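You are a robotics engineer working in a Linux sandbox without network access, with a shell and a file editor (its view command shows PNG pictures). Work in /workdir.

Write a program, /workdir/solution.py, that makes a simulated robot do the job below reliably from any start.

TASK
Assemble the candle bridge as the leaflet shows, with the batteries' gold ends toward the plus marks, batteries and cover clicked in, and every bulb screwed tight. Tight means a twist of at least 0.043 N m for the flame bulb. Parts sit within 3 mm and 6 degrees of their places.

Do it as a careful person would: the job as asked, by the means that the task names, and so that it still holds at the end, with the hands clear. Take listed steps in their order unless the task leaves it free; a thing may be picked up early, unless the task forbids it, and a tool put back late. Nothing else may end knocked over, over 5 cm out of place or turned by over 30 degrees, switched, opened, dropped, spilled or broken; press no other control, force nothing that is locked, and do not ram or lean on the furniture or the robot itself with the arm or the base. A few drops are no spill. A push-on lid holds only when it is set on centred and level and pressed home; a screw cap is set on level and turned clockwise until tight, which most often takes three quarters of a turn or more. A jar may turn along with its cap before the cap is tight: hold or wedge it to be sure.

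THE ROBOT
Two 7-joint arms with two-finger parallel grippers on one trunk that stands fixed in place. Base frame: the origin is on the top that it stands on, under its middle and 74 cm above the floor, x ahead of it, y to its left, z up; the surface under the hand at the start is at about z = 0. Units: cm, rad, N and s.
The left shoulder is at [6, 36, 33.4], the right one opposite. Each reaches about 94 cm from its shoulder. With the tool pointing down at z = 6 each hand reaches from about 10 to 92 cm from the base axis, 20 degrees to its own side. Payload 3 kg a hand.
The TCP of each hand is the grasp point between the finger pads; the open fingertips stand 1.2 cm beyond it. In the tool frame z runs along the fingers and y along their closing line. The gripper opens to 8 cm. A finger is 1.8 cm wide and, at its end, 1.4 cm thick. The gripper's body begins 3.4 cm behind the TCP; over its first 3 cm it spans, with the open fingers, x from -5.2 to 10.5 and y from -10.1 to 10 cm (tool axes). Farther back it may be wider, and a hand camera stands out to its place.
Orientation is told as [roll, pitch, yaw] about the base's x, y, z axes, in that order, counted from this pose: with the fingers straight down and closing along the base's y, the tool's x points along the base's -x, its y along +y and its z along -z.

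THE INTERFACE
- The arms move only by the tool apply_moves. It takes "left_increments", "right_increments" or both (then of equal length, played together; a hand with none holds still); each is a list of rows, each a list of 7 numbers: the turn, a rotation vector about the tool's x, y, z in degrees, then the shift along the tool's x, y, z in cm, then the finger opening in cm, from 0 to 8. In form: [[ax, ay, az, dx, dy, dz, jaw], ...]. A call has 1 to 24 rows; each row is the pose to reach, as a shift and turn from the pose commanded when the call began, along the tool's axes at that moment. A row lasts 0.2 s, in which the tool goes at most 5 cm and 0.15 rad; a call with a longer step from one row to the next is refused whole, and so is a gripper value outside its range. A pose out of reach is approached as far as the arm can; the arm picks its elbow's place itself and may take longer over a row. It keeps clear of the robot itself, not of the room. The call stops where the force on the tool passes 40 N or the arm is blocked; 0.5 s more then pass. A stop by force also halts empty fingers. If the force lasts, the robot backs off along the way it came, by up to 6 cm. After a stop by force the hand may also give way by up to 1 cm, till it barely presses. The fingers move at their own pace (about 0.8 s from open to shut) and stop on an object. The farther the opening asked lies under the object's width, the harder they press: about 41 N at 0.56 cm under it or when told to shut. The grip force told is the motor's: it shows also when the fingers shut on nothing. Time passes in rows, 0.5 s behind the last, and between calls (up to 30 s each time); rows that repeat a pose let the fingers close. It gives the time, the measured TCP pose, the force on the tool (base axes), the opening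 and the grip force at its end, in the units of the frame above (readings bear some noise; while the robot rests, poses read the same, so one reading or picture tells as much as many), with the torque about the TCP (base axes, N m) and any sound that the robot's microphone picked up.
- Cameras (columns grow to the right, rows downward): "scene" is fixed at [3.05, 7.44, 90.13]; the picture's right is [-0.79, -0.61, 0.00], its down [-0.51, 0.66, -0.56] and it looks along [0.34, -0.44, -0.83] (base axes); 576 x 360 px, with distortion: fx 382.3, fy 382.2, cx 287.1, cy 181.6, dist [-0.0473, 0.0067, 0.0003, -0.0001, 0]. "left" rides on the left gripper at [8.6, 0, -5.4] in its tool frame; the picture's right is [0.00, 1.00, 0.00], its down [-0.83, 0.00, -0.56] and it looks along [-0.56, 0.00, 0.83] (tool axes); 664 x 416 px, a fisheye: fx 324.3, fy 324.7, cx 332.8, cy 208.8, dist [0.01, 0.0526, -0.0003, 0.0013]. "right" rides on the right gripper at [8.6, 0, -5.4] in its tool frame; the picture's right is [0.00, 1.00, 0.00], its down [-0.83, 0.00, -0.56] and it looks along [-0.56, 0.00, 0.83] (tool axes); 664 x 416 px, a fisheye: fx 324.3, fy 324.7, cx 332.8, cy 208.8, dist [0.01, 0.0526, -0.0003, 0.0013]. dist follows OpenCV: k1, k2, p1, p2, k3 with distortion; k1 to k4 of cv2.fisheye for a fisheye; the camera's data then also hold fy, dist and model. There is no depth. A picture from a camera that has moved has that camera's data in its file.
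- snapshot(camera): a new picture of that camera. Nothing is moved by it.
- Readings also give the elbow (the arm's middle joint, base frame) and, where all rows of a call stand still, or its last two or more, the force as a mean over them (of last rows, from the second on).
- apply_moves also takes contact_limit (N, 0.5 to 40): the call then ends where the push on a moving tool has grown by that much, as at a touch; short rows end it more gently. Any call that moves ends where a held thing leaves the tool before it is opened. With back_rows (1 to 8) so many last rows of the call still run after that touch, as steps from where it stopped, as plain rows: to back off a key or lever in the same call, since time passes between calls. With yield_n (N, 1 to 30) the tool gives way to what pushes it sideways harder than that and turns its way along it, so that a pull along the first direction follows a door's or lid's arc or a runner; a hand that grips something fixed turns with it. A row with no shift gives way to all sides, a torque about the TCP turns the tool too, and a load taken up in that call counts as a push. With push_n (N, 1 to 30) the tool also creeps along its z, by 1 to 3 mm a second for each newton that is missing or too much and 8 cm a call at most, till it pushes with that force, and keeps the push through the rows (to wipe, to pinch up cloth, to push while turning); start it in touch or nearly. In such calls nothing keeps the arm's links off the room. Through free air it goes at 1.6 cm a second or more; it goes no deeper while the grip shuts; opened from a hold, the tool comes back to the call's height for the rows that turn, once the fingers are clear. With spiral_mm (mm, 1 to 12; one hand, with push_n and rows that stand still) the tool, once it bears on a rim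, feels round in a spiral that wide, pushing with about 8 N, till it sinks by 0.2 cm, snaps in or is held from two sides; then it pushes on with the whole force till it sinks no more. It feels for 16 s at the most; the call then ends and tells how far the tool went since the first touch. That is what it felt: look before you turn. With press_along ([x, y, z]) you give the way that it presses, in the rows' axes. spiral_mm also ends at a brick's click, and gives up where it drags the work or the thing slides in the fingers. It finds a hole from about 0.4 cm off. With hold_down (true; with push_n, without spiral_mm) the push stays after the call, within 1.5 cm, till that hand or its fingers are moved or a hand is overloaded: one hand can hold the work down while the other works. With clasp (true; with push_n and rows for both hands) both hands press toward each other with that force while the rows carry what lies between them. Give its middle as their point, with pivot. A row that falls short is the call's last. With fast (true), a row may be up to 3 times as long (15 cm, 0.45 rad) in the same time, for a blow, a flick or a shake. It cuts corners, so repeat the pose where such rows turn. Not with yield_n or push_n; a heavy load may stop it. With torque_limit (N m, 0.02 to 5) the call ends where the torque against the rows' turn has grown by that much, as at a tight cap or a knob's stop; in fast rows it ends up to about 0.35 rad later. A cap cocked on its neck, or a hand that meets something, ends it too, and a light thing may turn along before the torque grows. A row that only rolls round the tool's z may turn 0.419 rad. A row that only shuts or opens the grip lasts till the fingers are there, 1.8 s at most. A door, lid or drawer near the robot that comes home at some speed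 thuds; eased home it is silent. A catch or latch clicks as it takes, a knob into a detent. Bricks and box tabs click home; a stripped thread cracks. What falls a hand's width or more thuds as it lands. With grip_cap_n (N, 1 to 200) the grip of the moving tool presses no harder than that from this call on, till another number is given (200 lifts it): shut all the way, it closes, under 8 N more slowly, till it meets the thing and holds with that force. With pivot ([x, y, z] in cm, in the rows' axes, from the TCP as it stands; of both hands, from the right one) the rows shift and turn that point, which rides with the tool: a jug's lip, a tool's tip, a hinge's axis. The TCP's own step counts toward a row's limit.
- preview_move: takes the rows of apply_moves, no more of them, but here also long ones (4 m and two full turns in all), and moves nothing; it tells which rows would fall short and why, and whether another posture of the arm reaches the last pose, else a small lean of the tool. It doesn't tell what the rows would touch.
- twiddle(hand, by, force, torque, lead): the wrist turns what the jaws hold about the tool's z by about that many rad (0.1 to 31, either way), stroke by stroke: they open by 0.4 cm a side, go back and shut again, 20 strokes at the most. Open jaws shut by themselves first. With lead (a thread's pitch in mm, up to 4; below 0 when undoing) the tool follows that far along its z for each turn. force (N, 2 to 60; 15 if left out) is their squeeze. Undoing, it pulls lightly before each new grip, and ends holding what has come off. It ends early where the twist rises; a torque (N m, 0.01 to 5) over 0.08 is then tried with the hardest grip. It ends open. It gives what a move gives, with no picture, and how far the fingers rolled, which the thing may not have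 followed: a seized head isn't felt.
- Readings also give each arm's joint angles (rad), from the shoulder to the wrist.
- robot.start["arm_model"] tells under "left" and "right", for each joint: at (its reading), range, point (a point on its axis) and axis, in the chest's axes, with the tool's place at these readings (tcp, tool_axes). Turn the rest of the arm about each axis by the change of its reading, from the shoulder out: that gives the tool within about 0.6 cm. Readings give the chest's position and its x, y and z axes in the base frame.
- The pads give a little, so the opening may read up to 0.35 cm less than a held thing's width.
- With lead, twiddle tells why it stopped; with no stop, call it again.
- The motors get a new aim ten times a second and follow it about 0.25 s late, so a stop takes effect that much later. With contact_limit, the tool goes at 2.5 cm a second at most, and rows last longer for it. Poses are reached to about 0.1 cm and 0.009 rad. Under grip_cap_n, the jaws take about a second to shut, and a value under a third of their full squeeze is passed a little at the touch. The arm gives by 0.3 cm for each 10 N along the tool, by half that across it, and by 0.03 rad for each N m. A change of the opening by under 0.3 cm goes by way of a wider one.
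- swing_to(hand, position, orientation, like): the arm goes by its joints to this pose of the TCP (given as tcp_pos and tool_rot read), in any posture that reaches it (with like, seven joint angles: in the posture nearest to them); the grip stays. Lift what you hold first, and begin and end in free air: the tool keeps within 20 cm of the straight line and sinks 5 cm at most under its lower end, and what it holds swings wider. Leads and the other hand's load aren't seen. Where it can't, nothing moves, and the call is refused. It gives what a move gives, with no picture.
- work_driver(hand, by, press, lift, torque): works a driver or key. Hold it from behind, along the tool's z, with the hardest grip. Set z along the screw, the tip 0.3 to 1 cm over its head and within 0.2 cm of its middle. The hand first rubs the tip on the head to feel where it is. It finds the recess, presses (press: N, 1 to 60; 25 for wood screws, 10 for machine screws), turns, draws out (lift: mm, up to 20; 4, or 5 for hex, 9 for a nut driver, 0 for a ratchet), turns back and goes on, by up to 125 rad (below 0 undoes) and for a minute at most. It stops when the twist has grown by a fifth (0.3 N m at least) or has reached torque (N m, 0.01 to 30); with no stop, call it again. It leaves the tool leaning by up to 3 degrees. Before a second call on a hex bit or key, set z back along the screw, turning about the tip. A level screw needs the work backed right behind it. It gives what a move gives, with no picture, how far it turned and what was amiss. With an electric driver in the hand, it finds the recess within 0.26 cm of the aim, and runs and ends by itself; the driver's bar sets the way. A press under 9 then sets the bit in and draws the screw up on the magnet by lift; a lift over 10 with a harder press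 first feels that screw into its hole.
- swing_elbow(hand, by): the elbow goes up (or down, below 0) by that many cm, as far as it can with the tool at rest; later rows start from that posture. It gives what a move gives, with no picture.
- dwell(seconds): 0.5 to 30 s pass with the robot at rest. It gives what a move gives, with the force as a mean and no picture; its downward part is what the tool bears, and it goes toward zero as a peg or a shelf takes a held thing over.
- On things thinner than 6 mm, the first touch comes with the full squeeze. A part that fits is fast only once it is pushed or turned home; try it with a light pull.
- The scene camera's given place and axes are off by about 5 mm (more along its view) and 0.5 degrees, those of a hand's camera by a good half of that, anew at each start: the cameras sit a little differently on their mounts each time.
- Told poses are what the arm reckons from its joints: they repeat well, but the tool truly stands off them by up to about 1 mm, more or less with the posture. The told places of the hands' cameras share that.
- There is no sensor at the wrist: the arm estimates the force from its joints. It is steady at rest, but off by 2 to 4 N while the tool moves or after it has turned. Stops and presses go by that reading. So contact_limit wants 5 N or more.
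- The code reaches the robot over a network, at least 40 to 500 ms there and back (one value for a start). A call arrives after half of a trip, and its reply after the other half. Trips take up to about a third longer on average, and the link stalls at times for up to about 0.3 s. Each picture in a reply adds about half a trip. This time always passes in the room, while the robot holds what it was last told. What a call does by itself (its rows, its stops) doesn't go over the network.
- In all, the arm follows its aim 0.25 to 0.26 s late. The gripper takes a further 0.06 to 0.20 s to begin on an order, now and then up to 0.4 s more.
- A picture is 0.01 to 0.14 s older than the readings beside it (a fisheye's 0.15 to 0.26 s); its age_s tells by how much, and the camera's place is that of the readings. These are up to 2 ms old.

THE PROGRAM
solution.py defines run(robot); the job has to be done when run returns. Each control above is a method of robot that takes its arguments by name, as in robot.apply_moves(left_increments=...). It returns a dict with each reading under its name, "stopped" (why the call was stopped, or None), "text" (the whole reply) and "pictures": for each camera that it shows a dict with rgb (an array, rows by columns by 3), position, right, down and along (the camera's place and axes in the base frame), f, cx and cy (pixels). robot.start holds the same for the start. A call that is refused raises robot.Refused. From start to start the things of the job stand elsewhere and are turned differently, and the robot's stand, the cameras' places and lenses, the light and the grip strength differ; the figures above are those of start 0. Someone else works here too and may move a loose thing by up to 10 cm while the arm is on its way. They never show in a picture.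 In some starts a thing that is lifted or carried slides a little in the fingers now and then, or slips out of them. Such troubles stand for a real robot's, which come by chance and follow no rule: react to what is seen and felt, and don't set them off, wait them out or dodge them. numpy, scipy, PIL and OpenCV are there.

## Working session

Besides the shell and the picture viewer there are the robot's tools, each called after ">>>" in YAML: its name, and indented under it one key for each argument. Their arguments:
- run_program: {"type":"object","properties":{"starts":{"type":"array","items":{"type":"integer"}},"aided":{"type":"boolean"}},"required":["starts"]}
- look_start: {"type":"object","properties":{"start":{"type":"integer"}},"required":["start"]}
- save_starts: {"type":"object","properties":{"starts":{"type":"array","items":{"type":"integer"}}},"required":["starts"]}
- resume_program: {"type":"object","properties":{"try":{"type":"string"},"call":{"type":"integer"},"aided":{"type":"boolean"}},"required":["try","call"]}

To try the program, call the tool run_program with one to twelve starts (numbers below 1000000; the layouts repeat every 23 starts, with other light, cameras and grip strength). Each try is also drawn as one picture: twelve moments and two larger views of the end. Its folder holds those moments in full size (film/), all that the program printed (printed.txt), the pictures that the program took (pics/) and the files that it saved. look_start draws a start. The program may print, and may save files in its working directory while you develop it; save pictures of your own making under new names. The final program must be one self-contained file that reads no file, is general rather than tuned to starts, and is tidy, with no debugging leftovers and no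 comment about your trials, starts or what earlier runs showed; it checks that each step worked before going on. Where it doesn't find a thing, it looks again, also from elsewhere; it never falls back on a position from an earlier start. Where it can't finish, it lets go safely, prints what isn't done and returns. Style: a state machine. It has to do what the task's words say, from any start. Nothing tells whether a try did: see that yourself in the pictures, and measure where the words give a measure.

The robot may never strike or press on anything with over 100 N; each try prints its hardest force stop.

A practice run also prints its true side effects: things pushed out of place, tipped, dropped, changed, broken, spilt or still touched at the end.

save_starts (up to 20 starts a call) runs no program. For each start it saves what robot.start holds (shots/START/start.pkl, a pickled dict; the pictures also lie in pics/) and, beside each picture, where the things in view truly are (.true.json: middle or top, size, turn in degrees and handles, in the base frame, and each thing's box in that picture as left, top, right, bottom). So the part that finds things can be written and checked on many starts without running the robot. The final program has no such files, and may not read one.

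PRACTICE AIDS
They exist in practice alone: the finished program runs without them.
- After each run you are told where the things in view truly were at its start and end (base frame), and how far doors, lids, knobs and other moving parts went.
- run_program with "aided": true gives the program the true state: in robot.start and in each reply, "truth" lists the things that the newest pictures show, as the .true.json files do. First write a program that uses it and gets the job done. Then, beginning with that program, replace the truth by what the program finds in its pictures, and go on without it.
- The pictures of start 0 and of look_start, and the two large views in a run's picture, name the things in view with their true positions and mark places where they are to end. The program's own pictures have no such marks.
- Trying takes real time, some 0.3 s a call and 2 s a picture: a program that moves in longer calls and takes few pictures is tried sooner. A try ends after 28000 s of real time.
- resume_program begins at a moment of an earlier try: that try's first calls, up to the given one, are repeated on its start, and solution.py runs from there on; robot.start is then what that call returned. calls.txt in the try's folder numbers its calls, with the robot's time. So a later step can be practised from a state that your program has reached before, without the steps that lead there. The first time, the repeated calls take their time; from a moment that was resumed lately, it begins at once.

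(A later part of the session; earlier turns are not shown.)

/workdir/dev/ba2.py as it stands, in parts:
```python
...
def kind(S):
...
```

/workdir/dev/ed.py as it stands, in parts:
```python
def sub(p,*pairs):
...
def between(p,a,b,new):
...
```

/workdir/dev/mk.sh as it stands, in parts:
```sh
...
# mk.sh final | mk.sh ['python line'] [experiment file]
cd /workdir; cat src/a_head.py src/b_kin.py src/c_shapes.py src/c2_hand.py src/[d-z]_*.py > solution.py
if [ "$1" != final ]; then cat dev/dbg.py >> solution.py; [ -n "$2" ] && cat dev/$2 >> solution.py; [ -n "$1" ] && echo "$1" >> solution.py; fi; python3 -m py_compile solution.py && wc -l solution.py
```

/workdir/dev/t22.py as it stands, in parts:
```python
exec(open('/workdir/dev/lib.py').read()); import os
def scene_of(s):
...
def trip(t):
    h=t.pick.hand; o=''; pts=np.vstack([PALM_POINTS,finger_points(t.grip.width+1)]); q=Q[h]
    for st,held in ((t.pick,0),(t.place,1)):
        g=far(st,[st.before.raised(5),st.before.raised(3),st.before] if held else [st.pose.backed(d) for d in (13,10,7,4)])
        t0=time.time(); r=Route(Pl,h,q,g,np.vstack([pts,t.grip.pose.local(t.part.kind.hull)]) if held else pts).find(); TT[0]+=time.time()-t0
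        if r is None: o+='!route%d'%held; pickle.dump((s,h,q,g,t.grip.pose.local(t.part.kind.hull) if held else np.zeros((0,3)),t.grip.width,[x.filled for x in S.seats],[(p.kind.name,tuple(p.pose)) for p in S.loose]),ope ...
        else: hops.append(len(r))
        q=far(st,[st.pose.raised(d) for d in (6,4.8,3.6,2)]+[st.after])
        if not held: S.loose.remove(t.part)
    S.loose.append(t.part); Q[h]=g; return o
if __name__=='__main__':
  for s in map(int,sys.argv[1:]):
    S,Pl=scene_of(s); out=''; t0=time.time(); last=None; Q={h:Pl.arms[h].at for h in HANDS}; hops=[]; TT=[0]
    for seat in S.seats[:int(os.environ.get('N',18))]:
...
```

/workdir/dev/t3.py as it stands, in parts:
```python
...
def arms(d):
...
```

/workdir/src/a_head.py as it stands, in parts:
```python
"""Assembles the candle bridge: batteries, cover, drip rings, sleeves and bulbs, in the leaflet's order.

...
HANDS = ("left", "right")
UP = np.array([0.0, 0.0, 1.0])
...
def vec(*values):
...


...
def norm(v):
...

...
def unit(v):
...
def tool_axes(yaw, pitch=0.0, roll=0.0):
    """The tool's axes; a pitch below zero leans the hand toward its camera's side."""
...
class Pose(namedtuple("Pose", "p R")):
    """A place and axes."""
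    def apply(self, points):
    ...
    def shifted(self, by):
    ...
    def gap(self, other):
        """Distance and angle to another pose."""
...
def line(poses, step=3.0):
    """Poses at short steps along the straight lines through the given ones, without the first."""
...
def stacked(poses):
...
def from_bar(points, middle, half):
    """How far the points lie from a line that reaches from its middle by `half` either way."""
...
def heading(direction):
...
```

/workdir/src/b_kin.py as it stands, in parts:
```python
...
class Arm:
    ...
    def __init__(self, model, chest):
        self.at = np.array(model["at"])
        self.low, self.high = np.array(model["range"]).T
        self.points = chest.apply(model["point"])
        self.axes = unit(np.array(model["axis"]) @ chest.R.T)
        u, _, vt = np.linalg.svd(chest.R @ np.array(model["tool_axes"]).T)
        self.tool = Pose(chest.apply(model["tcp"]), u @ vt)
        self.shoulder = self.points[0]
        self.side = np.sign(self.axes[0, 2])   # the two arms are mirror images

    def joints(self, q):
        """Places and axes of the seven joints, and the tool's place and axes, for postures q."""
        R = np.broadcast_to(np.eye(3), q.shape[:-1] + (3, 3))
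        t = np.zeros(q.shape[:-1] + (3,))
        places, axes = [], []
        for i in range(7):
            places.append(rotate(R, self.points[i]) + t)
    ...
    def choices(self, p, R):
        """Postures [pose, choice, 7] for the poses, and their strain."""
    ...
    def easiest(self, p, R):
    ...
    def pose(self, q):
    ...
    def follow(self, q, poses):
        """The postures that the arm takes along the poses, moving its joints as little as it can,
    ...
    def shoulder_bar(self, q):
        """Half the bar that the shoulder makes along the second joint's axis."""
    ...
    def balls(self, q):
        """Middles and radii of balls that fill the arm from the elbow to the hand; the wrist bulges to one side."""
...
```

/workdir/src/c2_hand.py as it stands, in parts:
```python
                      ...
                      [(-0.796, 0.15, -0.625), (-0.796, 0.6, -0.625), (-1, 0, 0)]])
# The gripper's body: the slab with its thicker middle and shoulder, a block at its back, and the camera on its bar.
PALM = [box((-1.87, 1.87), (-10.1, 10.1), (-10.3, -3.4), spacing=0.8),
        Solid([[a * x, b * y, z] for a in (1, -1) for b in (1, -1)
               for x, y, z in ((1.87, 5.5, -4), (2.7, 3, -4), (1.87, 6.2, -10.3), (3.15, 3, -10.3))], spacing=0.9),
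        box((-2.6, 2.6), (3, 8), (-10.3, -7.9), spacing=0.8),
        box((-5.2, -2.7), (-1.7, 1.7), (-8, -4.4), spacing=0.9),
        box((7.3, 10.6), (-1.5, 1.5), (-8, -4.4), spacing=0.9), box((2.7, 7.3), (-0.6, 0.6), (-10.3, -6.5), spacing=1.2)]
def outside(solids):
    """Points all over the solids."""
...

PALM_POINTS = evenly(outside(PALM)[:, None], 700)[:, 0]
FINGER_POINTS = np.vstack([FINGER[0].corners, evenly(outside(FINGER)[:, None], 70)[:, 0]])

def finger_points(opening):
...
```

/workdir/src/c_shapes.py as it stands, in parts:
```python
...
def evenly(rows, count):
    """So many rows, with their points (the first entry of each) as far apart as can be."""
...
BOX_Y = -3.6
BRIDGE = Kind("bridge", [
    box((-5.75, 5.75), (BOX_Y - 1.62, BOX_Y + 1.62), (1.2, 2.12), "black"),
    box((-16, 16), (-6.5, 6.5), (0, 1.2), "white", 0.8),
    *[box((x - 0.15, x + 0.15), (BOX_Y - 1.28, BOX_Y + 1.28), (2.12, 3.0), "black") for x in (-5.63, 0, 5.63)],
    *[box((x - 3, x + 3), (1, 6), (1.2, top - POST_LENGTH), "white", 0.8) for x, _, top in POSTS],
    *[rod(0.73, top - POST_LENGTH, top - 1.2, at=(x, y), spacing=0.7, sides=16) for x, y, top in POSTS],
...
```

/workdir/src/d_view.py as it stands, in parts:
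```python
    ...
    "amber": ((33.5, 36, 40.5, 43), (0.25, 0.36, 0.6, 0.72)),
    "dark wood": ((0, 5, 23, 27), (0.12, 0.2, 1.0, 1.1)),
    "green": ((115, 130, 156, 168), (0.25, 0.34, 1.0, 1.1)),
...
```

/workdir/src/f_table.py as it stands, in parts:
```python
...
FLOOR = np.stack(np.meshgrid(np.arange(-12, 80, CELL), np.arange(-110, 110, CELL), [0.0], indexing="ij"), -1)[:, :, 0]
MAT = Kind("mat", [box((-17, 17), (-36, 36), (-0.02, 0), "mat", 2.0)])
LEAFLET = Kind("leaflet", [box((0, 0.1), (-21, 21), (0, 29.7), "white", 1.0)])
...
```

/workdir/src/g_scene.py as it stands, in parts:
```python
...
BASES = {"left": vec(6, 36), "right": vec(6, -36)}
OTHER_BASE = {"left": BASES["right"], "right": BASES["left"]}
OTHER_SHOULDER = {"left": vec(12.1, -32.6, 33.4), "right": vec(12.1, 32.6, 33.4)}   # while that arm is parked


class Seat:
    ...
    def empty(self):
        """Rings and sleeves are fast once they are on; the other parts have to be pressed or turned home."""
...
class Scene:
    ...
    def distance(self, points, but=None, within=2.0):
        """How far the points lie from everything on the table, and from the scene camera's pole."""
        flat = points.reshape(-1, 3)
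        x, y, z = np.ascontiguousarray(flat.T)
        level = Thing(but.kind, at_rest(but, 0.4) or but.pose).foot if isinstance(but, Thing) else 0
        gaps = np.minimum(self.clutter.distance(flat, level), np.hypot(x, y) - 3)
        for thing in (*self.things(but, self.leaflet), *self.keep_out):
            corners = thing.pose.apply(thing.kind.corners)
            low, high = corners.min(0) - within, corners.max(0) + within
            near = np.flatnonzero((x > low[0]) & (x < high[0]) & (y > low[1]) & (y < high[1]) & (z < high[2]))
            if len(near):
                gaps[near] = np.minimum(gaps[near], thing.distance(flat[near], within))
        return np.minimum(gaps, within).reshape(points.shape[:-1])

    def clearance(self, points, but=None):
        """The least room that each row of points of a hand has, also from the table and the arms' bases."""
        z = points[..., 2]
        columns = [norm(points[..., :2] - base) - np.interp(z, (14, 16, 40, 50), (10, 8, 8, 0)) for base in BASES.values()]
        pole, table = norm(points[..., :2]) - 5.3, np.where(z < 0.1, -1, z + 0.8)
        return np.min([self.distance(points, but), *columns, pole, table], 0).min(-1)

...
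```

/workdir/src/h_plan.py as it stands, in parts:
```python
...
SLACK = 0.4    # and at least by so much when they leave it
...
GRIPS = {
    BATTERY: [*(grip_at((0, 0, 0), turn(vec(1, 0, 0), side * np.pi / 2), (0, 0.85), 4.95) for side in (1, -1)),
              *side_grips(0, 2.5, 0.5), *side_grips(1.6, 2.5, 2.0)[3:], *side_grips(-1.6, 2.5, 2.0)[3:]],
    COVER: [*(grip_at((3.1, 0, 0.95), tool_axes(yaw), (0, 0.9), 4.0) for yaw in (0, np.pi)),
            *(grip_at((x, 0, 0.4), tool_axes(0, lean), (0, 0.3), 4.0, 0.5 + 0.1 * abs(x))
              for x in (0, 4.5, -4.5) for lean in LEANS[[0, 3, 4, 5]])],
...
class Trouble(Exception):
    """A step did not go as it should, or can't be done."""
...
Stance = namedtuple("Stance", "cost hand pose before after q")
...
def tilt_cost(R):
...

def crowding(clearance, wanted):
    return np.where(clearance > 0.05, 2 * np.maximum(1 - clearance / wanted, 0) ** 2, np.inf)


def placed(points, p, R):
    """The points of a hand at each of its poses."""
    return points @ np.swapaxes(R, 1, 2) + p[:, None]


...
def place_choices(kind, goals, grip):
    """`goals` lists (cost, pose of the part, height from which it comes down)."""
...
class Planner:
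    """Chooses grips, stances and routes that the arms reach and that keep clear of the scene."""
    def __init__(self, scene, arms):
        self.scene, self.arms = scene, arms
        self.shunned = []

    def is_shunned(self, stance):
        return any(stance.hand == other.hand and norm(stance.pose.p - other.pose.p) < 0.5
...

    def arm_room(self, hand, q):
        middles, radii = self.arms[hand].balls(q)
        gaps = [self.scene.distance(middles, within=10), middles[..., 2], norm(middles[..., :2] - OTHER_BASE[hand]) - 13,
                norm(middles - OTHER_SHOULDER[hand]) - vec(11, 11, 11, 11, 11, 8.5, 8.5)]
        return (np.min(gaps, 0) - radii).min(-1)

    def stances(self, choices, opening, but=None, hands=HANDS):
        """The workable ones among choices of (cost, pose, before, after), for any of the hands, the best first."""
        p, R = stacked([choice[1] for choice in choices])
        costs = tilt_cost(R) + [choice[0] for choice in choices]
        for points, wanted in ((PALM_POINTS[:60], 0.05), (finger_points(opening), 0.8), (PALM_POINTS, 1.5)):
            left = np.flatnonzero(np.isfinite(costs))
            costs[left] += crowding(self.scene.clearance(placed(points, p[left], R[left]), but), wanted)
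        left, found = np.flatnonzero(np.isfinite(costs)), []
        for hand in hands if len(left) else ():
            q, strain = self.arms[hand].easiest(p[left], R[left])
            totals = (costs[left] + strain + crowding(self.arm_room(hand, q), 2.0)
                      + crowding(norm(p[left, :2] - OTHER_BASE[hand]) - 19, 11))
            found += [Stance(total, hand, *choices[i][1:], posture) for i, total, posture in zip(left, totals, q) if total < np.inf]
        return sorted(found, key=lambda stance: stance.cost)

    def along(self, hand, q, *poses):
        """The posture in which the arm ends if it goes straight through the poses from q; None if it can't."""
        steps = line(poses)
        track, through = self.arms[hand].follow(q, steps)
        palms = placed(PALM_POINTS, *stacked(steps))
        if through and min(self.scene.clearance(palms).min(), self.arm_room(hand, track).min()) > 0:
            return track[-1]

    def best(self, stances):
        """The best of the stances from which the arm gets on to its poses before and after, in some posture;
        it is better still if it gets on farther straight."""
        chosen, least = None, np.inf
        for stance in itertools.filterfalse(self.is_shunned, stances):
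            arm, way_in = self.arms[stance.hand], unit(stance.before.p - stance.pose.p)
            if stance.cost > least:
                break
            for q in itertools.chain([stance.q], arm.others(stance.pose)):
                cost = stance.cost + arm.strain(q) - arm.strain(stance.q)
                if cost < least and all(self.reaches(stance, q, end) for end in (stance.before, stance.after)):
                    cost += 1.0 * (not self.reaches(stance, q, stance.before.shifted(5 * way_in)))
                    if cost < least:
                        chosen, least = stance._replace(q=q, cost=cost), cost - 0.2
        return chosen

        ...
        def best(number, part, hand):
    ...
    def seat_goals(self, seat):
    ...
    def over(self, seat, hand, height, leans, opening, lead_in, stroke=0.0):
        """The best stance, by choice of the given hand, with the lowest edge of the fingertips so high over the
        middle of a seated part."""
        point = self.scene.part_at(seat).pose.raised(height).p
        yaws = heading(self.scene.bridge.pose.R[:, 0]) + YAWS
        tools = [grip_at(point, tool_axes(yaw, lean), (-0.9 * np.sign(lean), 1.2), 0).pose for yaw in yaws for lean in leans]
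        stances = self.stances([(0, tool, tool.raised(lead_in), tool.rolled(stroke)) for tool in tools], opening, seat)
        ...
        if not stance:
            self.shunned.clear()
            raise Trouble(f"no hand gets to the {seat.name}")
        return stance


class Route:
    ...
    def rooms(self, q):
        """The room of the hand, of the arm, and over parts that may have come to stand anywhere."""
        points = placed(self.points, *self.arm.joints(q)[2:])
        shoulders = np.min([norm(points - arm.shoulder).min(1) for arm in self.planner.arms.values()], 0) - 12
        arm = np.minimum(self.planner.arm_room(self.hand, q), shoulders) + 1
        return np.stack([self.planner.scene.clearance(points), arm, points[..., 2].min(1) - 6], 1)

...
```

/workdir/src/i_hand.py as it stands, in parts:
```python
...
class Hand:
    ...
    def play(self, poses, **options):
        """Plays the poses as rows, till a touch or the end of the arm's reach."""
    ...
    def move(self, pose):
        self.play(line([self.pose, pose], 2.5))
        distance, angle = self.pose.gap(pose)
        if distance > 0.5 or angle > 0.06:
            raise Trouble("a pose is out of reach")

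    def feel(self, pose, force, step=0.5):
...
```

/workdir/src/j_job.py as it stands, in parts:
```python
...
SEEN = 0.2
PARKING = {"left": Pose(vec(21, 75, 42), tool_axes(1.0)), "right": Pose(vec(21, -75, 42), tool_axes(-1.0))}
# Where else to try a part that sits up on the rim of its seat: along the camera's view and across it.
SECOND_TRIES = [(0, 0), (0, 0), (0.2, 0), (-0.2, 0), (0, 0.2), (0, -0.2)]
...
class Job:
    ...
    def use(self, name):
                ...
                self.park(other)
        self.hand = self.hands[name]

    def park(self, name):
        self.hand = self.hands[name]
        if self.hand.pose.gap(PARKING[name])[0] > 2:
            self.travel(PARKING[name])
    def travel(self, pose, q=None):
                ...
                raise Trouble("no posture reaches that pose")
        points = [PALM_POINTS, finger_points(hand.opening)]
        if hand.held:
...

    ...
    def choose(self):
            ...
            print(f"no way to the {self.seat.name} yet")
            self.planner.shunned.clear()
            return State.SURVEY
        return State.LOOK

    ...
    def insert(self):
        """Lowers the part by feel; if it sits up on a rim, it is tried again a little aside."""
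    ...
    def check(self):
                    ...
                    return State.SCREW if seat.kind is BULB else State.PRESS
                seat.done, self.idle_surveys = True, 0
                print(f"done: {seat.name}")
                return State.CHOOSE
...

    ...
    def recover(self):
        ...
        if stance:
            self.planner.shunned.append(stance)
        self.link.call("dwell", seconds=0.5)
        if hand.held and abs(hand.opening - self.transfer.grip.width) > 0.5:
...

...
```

```bash
cd /workdir && cp -r src /tmp/src_before_ctx7 && cat > /tmp/e1.py <<'EOF'
import sys; sys.path.insert(0,'/workdir/dev')
from ed import *
# hand points
sub('c2_hand.py',
("# The gripper's body: the slab with its thicker middle and shoulder, a block at its back, and the camera on its bar.",
 "# The left gripper's body: the slab with its thicker middle and shoulder, a block at its back, and the camera on its bar."),
("PALM_POINTS = evenly(outside(PALM)[:, None], 700)[:, 0]\n",
 "PALM_POINTS = {hand: evenly(outside(PALM)[:, None], 700)[:, 0] * vec(1, side, 1) for hand, side in zip(HANDS, (1, -1))}\n"))
sub('b_kin.py',
("""        self.side = np.sign(self.axes[0, 2])   # the two arms are mirror images
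""","""        self.side = np.sign(self.axes[0, 2])   # the two arms are mirror images
        self.park_toward(vec(30, 0, 0))

    def park_toward(self, place):
        \"\"\"Sets the posture in which the arm waits: the hand far out, and the shoulder's narrow side to the place.\"\"\"
        toward = np.clip(self.side * heading(place - self.shoulder), -1.3, 1.3)
        self.parked = vec(toward, -0.1, -1.2 - toward, 2.4, 0, 1.2, 0)
"""))
sub('g_scene.py',
("""OTHER_BASE = {"left": BASES["right"], "right": BASES["left"]}
OTHER_SHOULDER = {"left": vec(12.1, -32.6, 33.4), "right": vec(12.1, 32.6, 33.4)}   # while that arm is parked
""","""POLE = vec(-6, 0)   # of the scene camera
"""),
("""        \"\"\"How far the points lie from everything on the table, and from the scene camera's pole.\"\"\"""",
 """        \"\"\"How far the points lie from everything on the table.\"\"\""""),
("gaps = np.minimum(self.clutter.distance(flat, level), np.hypot(x, y) - 3)","gaps = self.clutter.distance(flat, level)"),
("""also from the table and the arms' bases.""","""also from the table, the arms' bases and the pole."""),
("np.interp(z, (14, 16, 40, 50), (10, 8, 8, 0))","np.interp(z, (14, 17, 40, 50), (10.5, 9, 9, 0))"),
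("pole, table = norm(points[..., :2]) - 5.3,","pole, table = norm(points[..., :2] - POLE) - 8.5,"))
between('h_plan.py',"def crowding(","def placed(",'''def crowding(clearance, wanted):
    cost = 2 * np.maximum(1 - clearance / wanted, 0) ** 2 + 8 * np.maximum(0.35 - clearance, 0)
    return np.where(clearance > 0.08, cost, np.inf)


''')
between('h_plan.py',"    def arm_room(","    def best(",'''    def arm_room(self, hand, q):
        """The least room that the arm has in each posture: from the scene, and from where the robot keeps it clear of itself."""
        arm, other = self.arms[hand], self.arms[HANDS[hand == "left"]]
        middles, radii = arm.balls(q)
        column = arm.shoulder[2] / 2 * UP
        gaps = [self.scene.distance(middles, within=10), middles[..., 2], norm(middles[..., :2] - POLE) - 6,
                norm((middles - other.shoulder)[..., :2]) - 9, from_bar(middles, arm.shoulder - column, column) - 9]
        points = np.concatenate([middles, placed(PALM_POINTS[hand][:60], *arm.joints(q)[2:])], 1)
        bars = (from_bar(points, arm.shoulder, arm.shoulder_bar(q)[:, None]),
                from_bar(points, other.shoulder, other.shoulder_bar(other.parked)))
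        shoulders = np.min(bars, 0) - 8.5 - np.append(radii, np.full(60, -0.6))
        return np.minimum((np.min(gaps, 0) - radii).min(1), shoulders.min(1)) - self.caution

    def stances(self, choices, opening, but=None, hands=HANDS):
        """The workable ones among choices of (cost, pose, before, after), for any of the hands, the best first."""
        p, R = stacked([choice[1] for choice in choices])

        def crowded(costs, points, wanted):
            left, extra = np.isfinite(costs), np.zeros(len(costs))
            extra[left] = crowding(self.scene.clearance(placed(points, p[left], R[left]), but), wanted)
            return costs + extra

        shared, found = crowded(tilt_cost(R) + [choice[0] for choice in choices], finger_points(opening), 0.8), []
        for hand in hands:
            left = np.flatnonzero(np.isfinite(crowded(shared, PALM_POINTS[hand][:60], 1.5)))
            if len(left):
                q, strain = self.arms[hand].easiest(p[left], R[left])
                costs = np.full(len(p), np.inf)
                costs[left] = shared[left] + strain + crowding(self.arm_room(hand, q), 3.0)
                costs = crowded(costs, PALM_POINTS[hand], 1.5)
                found += [Stance(costs[i], hand, *choices[i][1:], posture) for i, posture in zip(left, q) if costs[i] < np.inf]
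        return sorted(found, key=lambda stance: stance.cost)

    def along(self, hand, q, *poses):
        """The posture in which the arm ends if it goes straight through the poses from q; None if it can't."""
        steps = line(poses)
        track, through = self.arms[hand].follow(q, steps)
        palms = placed(PALM_POINTS[hand], *stacked(steps))
        if through and min(self.scene.clearance(palms).min(), self.arm_room(hand, track).min()) > 0:
            return track[-1]

''')
sub('h_plan.py',
("""        self.shunned = []

""","""        self.shunned = []    # stances in which there was trouble
        self.caution = 0.0   # room that the arms keep besides, after such troubles

    def shun(self, stance):
        self.shunned.append(stance)
        self.caution += 0.2

    def forgive(self):
        self.shunned, self.caution = [], 0.0

"""),
("            self.shunned.clear()\n","            self.forgive()\n"),
("""        shoulders = np.min([norm(points - arm.shoulder).min(1) for arm in self.planner.arms.values()], 0) - 12
        arm = np.minimum(self.planner.arm_room(self.hand, q), shoulders) + 1
""","""        arm = self.planner.arm_room(self.hand, q)
"""))
sub('j_job.py',
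("""PARKING = {"left": Pose(vec(21, 75, 42), tool_axes(1.0)), "right": Pose(vec(21, -75, 42), tool_axes(-1.0))}\n""",""),
("""        self.hand = self.hands[name]
        if self.hand.pose.gap(PARKING[name])[0] > 2:
            self.travel(PARKING[name])
""","""        self.hand = self.hands[name]
        arm = self.hand.arm
        if np.abs(self.hand.q - arm.parked).max() > 0.25:
            self.travel(arm.pose(arm.parked), arm.parked)
"""),
("points = [PALM_POINTS, finger_points(hand.opening)]","points = [PALM_POINTS[hand.name], finger_points(hand.opening)]"),
("            self.planner.shunned.clear()\n","            self.planner.forgive()\n"),
("            self.planner.shunned.append(stance)\n","            self.planner.shun(stance)\n"),
("seat.done, self.idle_surveys = True, 0\n","seat.done, self.idle_surveys, self.planner.caution = True, 0, 0.0\n"))
sub('h_plan.py',("""        self.scene, self.arms = scene, arms
""","""        self.scene, self.arms = scene, arms
        for arm in arms.values():
            arm.park_toward(scene.bridge.pose.p)
"""))
sub('i_hand.py',("""        self.play(line([self.pose, pose], 2.5))
        distance, angle = self.pose.gap(pose)
        if distance > 0.5 or angle > 0.06:
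            raise Trouble("a pose is out of reach")
""","""        \"\"\"Goes straight to the pose; downward it goes slowly, and stops at a touch.\"\"\"
        self.play(line([self.pose, pose], 2.5), **({"contact_limit": 15} if pose.p[2] < self.pose.p[2] - 0.5 else {}))
        distance, angle = self.pose.gap(pose)
        if distance > 0.5 or angle > 0.06:
            raise Trouble("the hand does not get to its pose")
"""))
EOF
python3 /tmp/e1.py && sed -i 's/pts=np.vstack(\[PALM_POINTS,/pts=np.vstack([PALM_POINTS[h],/; s/Q={h:Pl.arms\[h\].at for h/Q={h:Pl.arms[h].parked for h/' dev/t22.py && export OMP_NUM_THREADS=1 OPENBLAS_NUM_THREADS=1 && cat > /tmp/t.py <<'EOF'
exec(open('/workdir/dev/t22.py').read().split("if __name__")[0])
for s in (0,5,8,20):
    S,Pl=scene_of(s)
    for h in HANDS:
        a=Pl.arms[h]; P=a.pose(a.parked); print(s,h,a.side,a.parked,P.p,P.R[:,2],Pl.arm_room(h,a.parked[None]),a.shoulder_bar(a.parked),unit(S.bridge.pose.p-a.shoulder*(1,1,0)))
EOF
python3 /tmp/t.py
```

```text
0 left -1.0 [ 1.257 -0.1   -2.457  2.4    0.     1.2    0.   ] [20.548 70.92  16.861] [-0.133 -0.496 -0.858] [4.] [6.657 2.166 0.   ] [ 0.309 -0.951  0.   ]
0 right 1.0 [-0.364 -0.1   -0.836  2.4    0.     1.2    0.   ] [ 21.29  -72.785  22.478] [-0.075  0.38  -0.922] [4.] [2.487 6.543 0.   ] [ 0.935 -0.356  0.   ]
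5 left -1.0 [ 1.279 -0.1   -2.479  2.4    0.     1.2    0.   ] [20.525 70.921 16.791] [-0.135 -0.497 -0.857] [4.] [6.703 2.016 0.   ] [ 0.288 -0.958 -0.001]
5 right 1.0 [-0.141 -0.1   -1.059  2.4    0.     1.2    0.   ] [ 21.401 -72.519  21.771] [-0.071  0.4   -0.914] [4.] [0.982 6.931 0.   ] [ 0.99  -0.141 -0.005]
8 left -1.0 [ 1.293 -0.1   -2.493  2.4    0.     1.2    0.   ] [20.548 70.921 16.759] [-0.136 -0.497 -0.857] [4.] [6.731 1.923 0.   ] [ 0.274 -0.962 -0.   ]
8 right 1.0 [ 0.796 -0.1   -1.996  2.4    0.     1.2    0.   ] [ 21.18 -71.3   18.25] [-0.099  0.476 -0.874] [4.] [-5.007  4.892  0.   ] [ 0.699  0.715 -0.   ]
20 left -1.0 [ 0.926 -0.1   -2.126  2.4    0.     1.2    0.   ] [20.986 71.191 17.827] [-0.107 -0.483 -0.869] [4.] [5.593 4.209 0.   ] [ 0.601 -0.799  0.002]
20 right 1.0 [ 0.921 -0.1   -2.121  2.4    0.     1.2    0.   ] [ 20.989 -71.18   17.838] [-0.107  0.483 -0.869] [4.] [-5.574  4.235  0.   ] [0.605 0.796 0.002]
```

```bash
cd /workdir && export OMP_NUM_THREADS=1 OPENBLAS_NUM_THREADS=1 && cat > /tmp/t.py <<'EOF'
exec(open('/workdir/dev/t22.py').read().split("if __name__")[0])
S,Pl=scene_of(0); a=Pl.arms['right']
for q2,q4,q6 in ((-.1,1.9,1.3),(-.1,1.8,1.4),(-.1,1.7,1.5),(0,1.7,1.45),(-.1,1.9,1.1)):
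    for t in (-.9,0,1.3):
        q=vec(t,q2,-1.2-t,q4,0,q6,0); P=a.pose(q); print(q2,q4,q6,t,P.p,P.R[:,2],a.joints(q)[0][3])
print(a.low,a.high)
print(S.mat.pose.p,[scene_of(s)[0].mat.pose.p[:2].round(0).tolist() for s in range(23)])
EOF
python3 /tmp/t.py
```

```text
-0.1 1.9 1.3 -0.9 [ 25.362 -86.443  44.416] [ 0.041 -0.024 -0.999] [  7.006 -41.188  65.634]
-0.1 1.9 1.3 0 [ 25.204 -87.102  41.172] [ 0.079  0.054 -0.995] [  5.822 -43.688  65.145]
-0.1 1.9 1.3 1.3 [ 25.785 -87.452  34.807] [ 0.005  0.15  -0.989] [  8.154 -46.695  64.187]
-0.1 1.8 1.4 -0.9 [ 25.214 -86.383  48.339] [ 0.041 -0.024 -0.999] [  7.006 -41.188  65.634]
-0.1 1.8 1.4 0 [ 24.909 -87.349  45.079] [ 0.079  0.054 -0.995] [  5.822 -43.688  65.145]
-0.1 1.8 1.4 1.3 [ 25.777 -88.075  38.683] [ 0.005  0.15  -0.989] [  8.154 -46.695  64.187]
-0.1 1.7 1.5 -0.9 [ 24.925 -85.959  52.232] [ 0.041 -0.024 -0.999] [  7.006 -41.188  65.634]
-0.1 1.7 1.5 0 [ 24.472 -87.231  48.98 ] [ 0.079  0.054 -0.995] [  5.822 -43.688  65.145]
-0.1 1.7 1.5 1.3 [ 25.626 -88.334  42.598] [ 0.005  0.15  -0.989] [  8.154 -46.695  64.187]
0 1.7 1.45 -0.9 [ 26.317 -88.209  47.462] [-0.003  0.008 -1.   ] [  8.993 -43.689  65.004]
0 1.7 1.45 0 [ 26.315 -88.208  47.464] [-0.003  0.008 -1.   ] [  8.992 -43.687  65.004]
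0 1.7 1.45 1.3 [ 26.312 -88.209  47.469] [-0.003  0.008 -1.   ] [  8.988 -43.686  65.005]
-0.1 1.9 1.1 -0.9 [ 26.701 -90.057  46.721] [ 0.112 -0.208 -0.972] [  7.006 -41.188  65.634]
-0.1 1.9 1.1 0 [ 26.475 -90.882  43.237] [ 0.15  -0.132 -0.98 ] [  5.822 -43.688  65.145]
-0.1 1.9 1.1 1.3 [ 27.209 -91.402  36.401] [ 0.078 -0.036 -0.996] [  8.154 -46.695  64.187]
[-2.862 -1.728 -2.862  0.105 -2.862 -0.576 -3.648] [2.862 1.728 2.862 3.037 2.862 3.124 2.077]
[ 37.73  -48.555   0.   ] [[38.0, -49.0], [38.0, -9.0], [38.0, 1.0], [38.0, -9.0], [38.0, 1.0], [38.0, -39.0], [33.0, -9.0], [37.0, 1.0], [38.0, -18.0], [38.0, -9.0], [38.0, -9.0], [38.0, 1.0], [33.0, -24.0], [38.0, -9.0], [38.0, -9.0], [38.0, 1.0], [38.0, -28.0], [38.0, -19.0], [38.0, -49.0], [38.0, 1.0], [38.0, 1.0], [38.0, 2.0], [38.0, -28.0]]
```

```bash
cd /workdir && export OMP_NUM_THREADS=1 OPENBLAS_NUM_THREADS=1 && sed -i 's/-1.2 - toward, 2.4, 0, 1.2, 0)/-1.2 - toward, 1.8, 0, 1.4, 0)/' src/b_kin.py && (timeout 560 python3 dev/t22.py 0 5 6 8 > /tmp/a.txt 2>&1 & timeout 560 python3 dev/t22.py 12 16 18 22 > /tmp/b.txt 2>&1; wait; cat /tmp/a.txt /tmp/b.txt)
```

```text
0 35s 4s [18 13  3  0  1  1]  |bat r2.2(15/15P) r3.4(0/30) |cov r5.0(0/0 z5.8) |dri l2.8(29/30) r l r l |sle l r2.4(45/45) l2.9(30/60) r3.0(30/60) r3.7(15/75) |bul r4.0(45/45) r r2.7(29/30) r r
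5 39s 12s [22  9  1  1  0  2  1]  |bat r6.1(0/0P) [bat r0.4(0/0)] r7.6(15/0P) |cov NONE |dri l r l r l4.1(30/30~) |sle l r l r r3.4(45/45) |bul l r r2.4(15/15) r2.2(0/0) r5.2(59/59)
6 59s 23s [10 14  3  6  2  2  1]  |bat r5.1(0/0P) r6.2(15/0P) |cov [cov r3.0(0/0 z3.5p)] l4.8(0/0 z5.2) |dri r3.8(3/14P) l l2.8(29/29) l l5.2(0/0p) |sle l2.8(44/45) l l r l |bul l4.5(45/45) l l2.5(29/29) l r2.7(15/14)
8 29s 7s [14 21  2  1]  |bat l r5.1(0/0P) |cov [cov r5.8(0/0 z3.5~p)] l5.1(0/0 z5.2) |dri l l l l l3.7(15/15) |sle l l l l l2.8(30/59) |bul l l r2.8(30/30) r r2.4(15/15)
12 37s 14s [15 18  4  2  0  1]  |bat r3.5(15/0P) l5.5(15/0~) |cov [cov r1.2(0/0 z3.5)] l5.9(0/0 z5.8) |dri l l l l [dri r8.6(29/29~p)] l |sle l l l l l |bul l l l r3.2(29/30) r5.2(59/59)
16 40s 12s [18 13  3  2  1  1]  |bat l r3.2(12/30) |cov r6.8(0/0 z5.8P) |dri r2.3(29/29) l l2.6(30/29) r4.6(45/44) [sle l0.3(15/14)] l2.1(30/29) |sle l l l l l |bul l2.6(29/29) r2.7(29/29) r3.7(29/29) r3.0(30/29) r3.8(29/29)
18 45s 20s [19 10  6  1  3  0  1]  |bat r r5.1(0/0P) |cov [cov r0.0(0/0 z3.5)] r7.3(0/0 z5.2P) |dri r r2.1(15/15) r3.1(14/15) r3.2(45/45) [sle l0.0(0/0)] r |sle r r r r r2.8(45/45) |bul r r2.6(14/15) r r2.0(0/0) r2.3(0/0)
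22 33s 18s [19  9  7  2  0  0  1]  |bat r3.4(30/0P) [bat r5.3(0/0p)] l2.5(0/0) |cov r6.9(0/0 z5.9P) |dri l l l l l |sle l l l l l |bul l r l r l2.5(30/30)
```

```bash
cd /workdir && export OMP_NUM_THREADS=1 OPENBLAS_NUM_THREADS=1 && cat > dev/t51.py <<'EOF'
exec(open('/workdir/dev/t22.py').read().split("if __name__")[0])
COL={'battery':(0,140,0),'cover':(200,60,0),'drip ring':(0,170,220),'sleeve':(0,0,220),'bulb':(0,120,255)}
def top(S,name,sc=5,W=390,H=330):
    my=S.bridge.pose.p[1]
    px=lambda P:np.stack([W/2-(P[...,1]-my)*sc,H-(P[...,0]+4)*sc],-1).round().astype(np.int32)
    im=np.full((H,W,3),255,np.uint8)
    cv2.polylines(im,[cv2.convexHull(px(S.mat.pose.apply(MAT.corners)))],True,(150,220,150))
    cv2.fillConvexPoly(im,cv2.convexHull(px(S.leaflet.pose.apply(LEAFLET.corners))),(235,235,235))
    for c,col in (('things',(150,200,220)),('dark wood',(60,80,120))):
        for p in px(FLOOR[S.clutter.covered[c]]): cv2.circle(im,tuple(p.tolist()),1,col,-1)
    for s in BRIDGE.solids: cv2.polylines(im,[cv2.convexHull(px(S.bridge.pose.apply(s.corners)))],True,(0,0,0))
    for t in S.loose: cv2.fillConvexPoly(im,cv2.convexHull(px(t.pose.apply(t.kind.corners))),COL[t.kind.name])
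    for b in BASES.values():
        for r in (10,30): cv2.circle(im,tuple(px(b).tolist()),r*sc,(120,120,120))
    cv2.putText(im,name,(5,20),0,.7,(0,0,0),2); cv2.rectangle(im,(0,0),(W-1,H-1),(0,0,0)); return im
if __name__=='__main__':
    I=[top(scene_of(int(s))[0],s) for s in sys.argv[1:]]
    cv2.imwrite('/tmp/top.png',np.vstack([np.hstack(I[i:i+4]) for i in range(0,len(I),4)]))
EOF
python3 dev/t51.py 0 5 6 8 12 16 18 22
```

```text
(no output)
```

View /tmp/top.png

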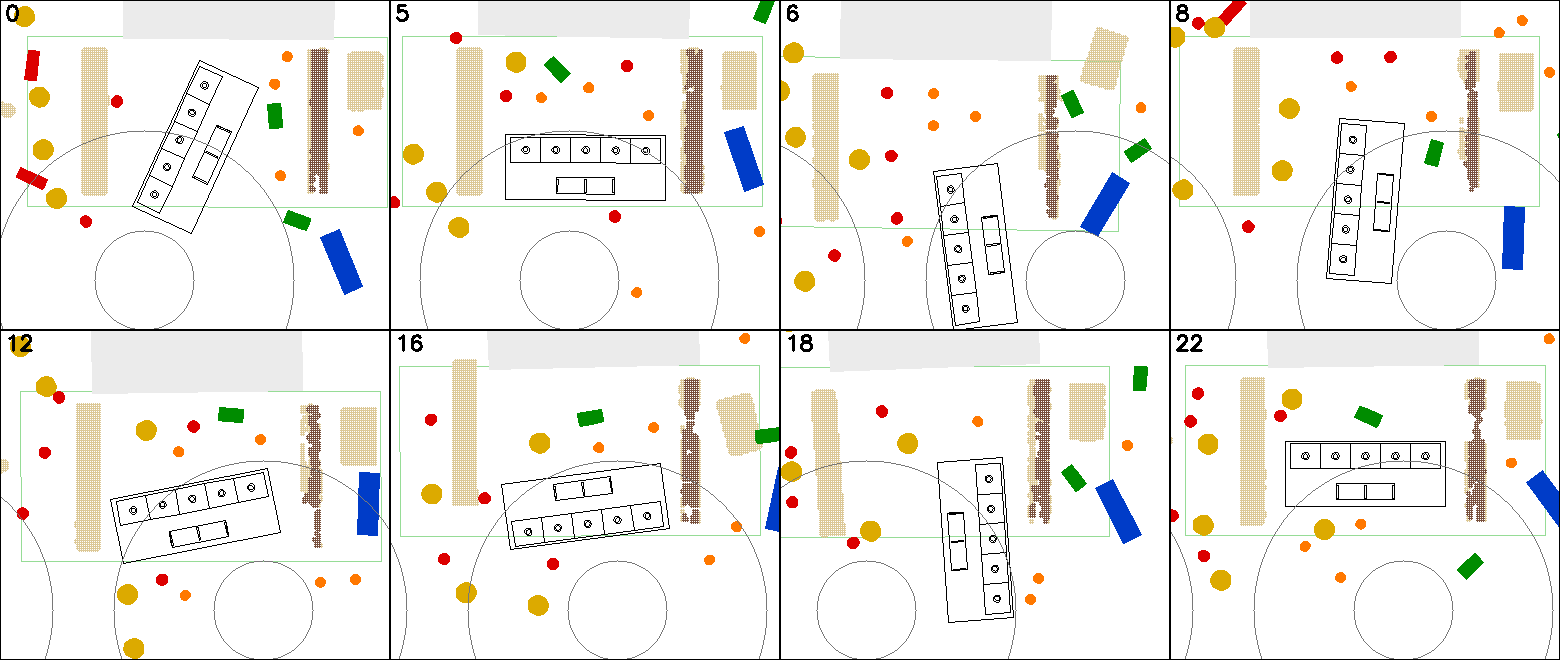

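```bash
cd /workdir && export OMP_NUM_THREADS=1 OPENBLAS_NUM_THREADS=1 && cat > dev/t52.py <<'EOF'
exec(open('/workdir/dev/t22.py').read().split("if __name__")[0])
def place(Pl,seat,grips):
    best=None
    for g in grips:
        st=Pl.best(Pl.stances(place_choices(seat.kind,Pl.seat_goals(seat),g),g.width+SLACK))
        if st and (not best or st.cost+g.cost<best[0]): best=(st.cost+g.cost,st)
    return best
def sh(b): return 'NONE' if not b else '%s%.1f%s/%.1f'%(b[1].hand[0],b[0],'P'*bool(abs(b[1].q[4])>1.8),b[1].pose.p[2])
for s in map(int,sys.argv[1:]):
    S,Pl=scene_of(s); S.loose=[]; b0=S.bridge.pose; box_=b0.apply(vec(0,BOX_Y,0)); a0=heading(box_[:2]-BASES['right'])
    for d,da in ((0,0),(4.5,-.7),(4.5,0),(4.5,.7),(8,0),(12,0)):
        S.bridge.pose=b0.shifted(d*vec(np.cos(a0+da),np.sin(a0+da),0)); Pl=Planner(S,Pl.arms); o=[]
        for x in S.seats: x.empty()
        for x in S.seats[:3]:
            o.append(sh(place(Pl,x,[g for g in GRIPS[x.kind] if not g.aside][:9]))); x.filled=True
        print(s,d,da,'r=%.0f'%norm(S.bridge.pose.apply(vec(0,BOX_Y,0))[:2]-BASES['right']),*o,flush=True)
EOF
(timeout 560 python3 dev/t52.py 0 5 6 8 > /tmp/a.txt 2>&1 & timeout 560 python3 dev/t52.py 12 16 18 22 > /tmp/b.txt 2>&1; wait; cat /tmp/a.txt /tmp/b.txt)
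```

```text
0 0 0 r=29 r1.9/5.1 r3.7/5.3 r4.9/5.8
0 4.5 -0.7 r=32 r1.1/5.3 r2.7/5.3 r4.6/5.8
0 4.5 0 r=33 r1.0/5.3 r2.6/5.3 r4.5/5.8
0 4.5 0.7 r=32 r1.4/5.3 r2.7/5.3 r4.6/5.8
0 8 0 r=37 r0.8/5.3 r2.4/5.3 r4.3/5.8
0 12 0 r=41 r0.6/5.3 r2.4/5.3 r4.3/5.8
5 0 0 r=19 r6.1P/4.3 r7.4P/5.2 NONE
5 4.5 -0.7 r=23 r4.2P/4.3 r5.0P/5.2 r6.5P/5.1
5 4.5 0 r=24 l2.7/5.2 r4.1P/5.2 l5.2/5.7
5 4.5 0.7 r=23 l0.9/5.2 r4.9P/5.2 l4.4/5.7
5 8 0 r=27 l0.6/5.2 r4.6/5.2 l4.4/5.7
5 12 0 r=31 l0.8/5.2 r3.0/5.2 r4.9/5.7
6 0 0 r=18 r4.5P/5.3 l2.6/5.3 l4.8/5.2
6 4.5 -0.7 r=22 l1.2/5.3 l2.4/5.3 l4.4/5.8
6 4.5 0 r=22 l1.5/5.3 l2.4/5.3 l4.7/5.2
6 4.5 0.7 r=22 l3.0/5.3 l2.9/5.3 l4.8/5.2
6 8 0 r=26 l0.5/5.3 l2.4/5.3 l4.7/5.2
6 12 0 r=30 l0.5/5.3 l2.4/5.3 l4.7/5.2
8 0 0 r=20 l1.2/5.3 l2.5/5.3 l4.7/5.2
8 4.5 -0.7 r=24 l0.5/5.3 l2.5/5.3 l4.3/5.8
8 4.5 0 r=25 l0.5/5.3 l2.5/5.3 l4.3/5.8
8 4.5 0.7 r=24 l0.5/5.3 l2.5/5.3 l4.3/5.8
8 8 0 r=28 l0.5/5.3 l2.6/5.3 l4.3/5.8
8 12 0 r=32 l0.5/5.3 l2.6/5.3 l4.3/5.8
12 0 0 r=20 l0.5/5.3 l3.2/5.3 l4.3/5.8
12 4.5 -0.7 r=24 l0.5/5.3 l2.4/5.3 l4.3/5.8
12 4.5 0 r=25 l0.5/5.3 l2.4/5.3 l4.3/5.8
12 4.5 0.7 r=24 l0.5/5.3 l2.4/5.3 l4.3/5.8
12 8 0 r=28 l0.5/5.3 l2.4/5.3 l4.3/5.8
12 12 0 r=32 l0.5/5.3 l2.4/5.3 l4.3/5.8
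16 0 0 r=25 l0.4/5.3 l2.4/5.3 l4.3/5.8
16 4.5 -0.7 r=29 l0.4/5.3 l2.4/5.3 l4.3/5.8
16 4.5 0 r=30 l0.4/5.3 l2.4/5.3 l4.3/5.8
16 4.5 0.7 r=29 l0.4/5.3 l2.4/5.3 l4.3/5.8
16 8 0 r=33 l0.4/5.3 l2.4/5.3 l4.3/5.8
16 12 0 r=37 r0.4/5.3 l2.4/5.3 l4.3/5.8
18 0 0 r=23 r1.9P/5.3 r5.1P/5.3 r7.3P/5.2
18 4.5 -0.7 r=26 r2.1P/5.2 r3.9P/5.3 r5.8P/5.8
18 4.5 0 r=27 r2.0P/5.2 r3.9P/5.3 r5.8P/5.8
18 4.5 0.7 r=26 r2.1P/5.3 r3.8P/5.3 r6.9/5.2
18 8 0 r=31 r1.0/5.3 r4.3/5.3 r5.5/5.8
18 12 0 r=35 r0.6/5.3 r2.8/5.3 r5.3/5.8
22 0 0 r=25 l0.5/5.4 l2.4/5.4 l4.4/5.9
22 4.5 -0.7 r=28 l0.5/5.4 l2.4/5.4 l4.4/5.9
22 4.5 0 r=29 l0.5/5.4 l2.4/5.4 l4.4/5.9
22 4.5 0.7 r=28 l0.5/5.4 l2.4/5.4 l4.4/5.9
22 8 0 r=33 l0.5/5.4 l2.4/5.4 l4.5/5.9
22 12 0 r=37 l0.5/5.4 l2.4/5.4 r4.5/5.9
```

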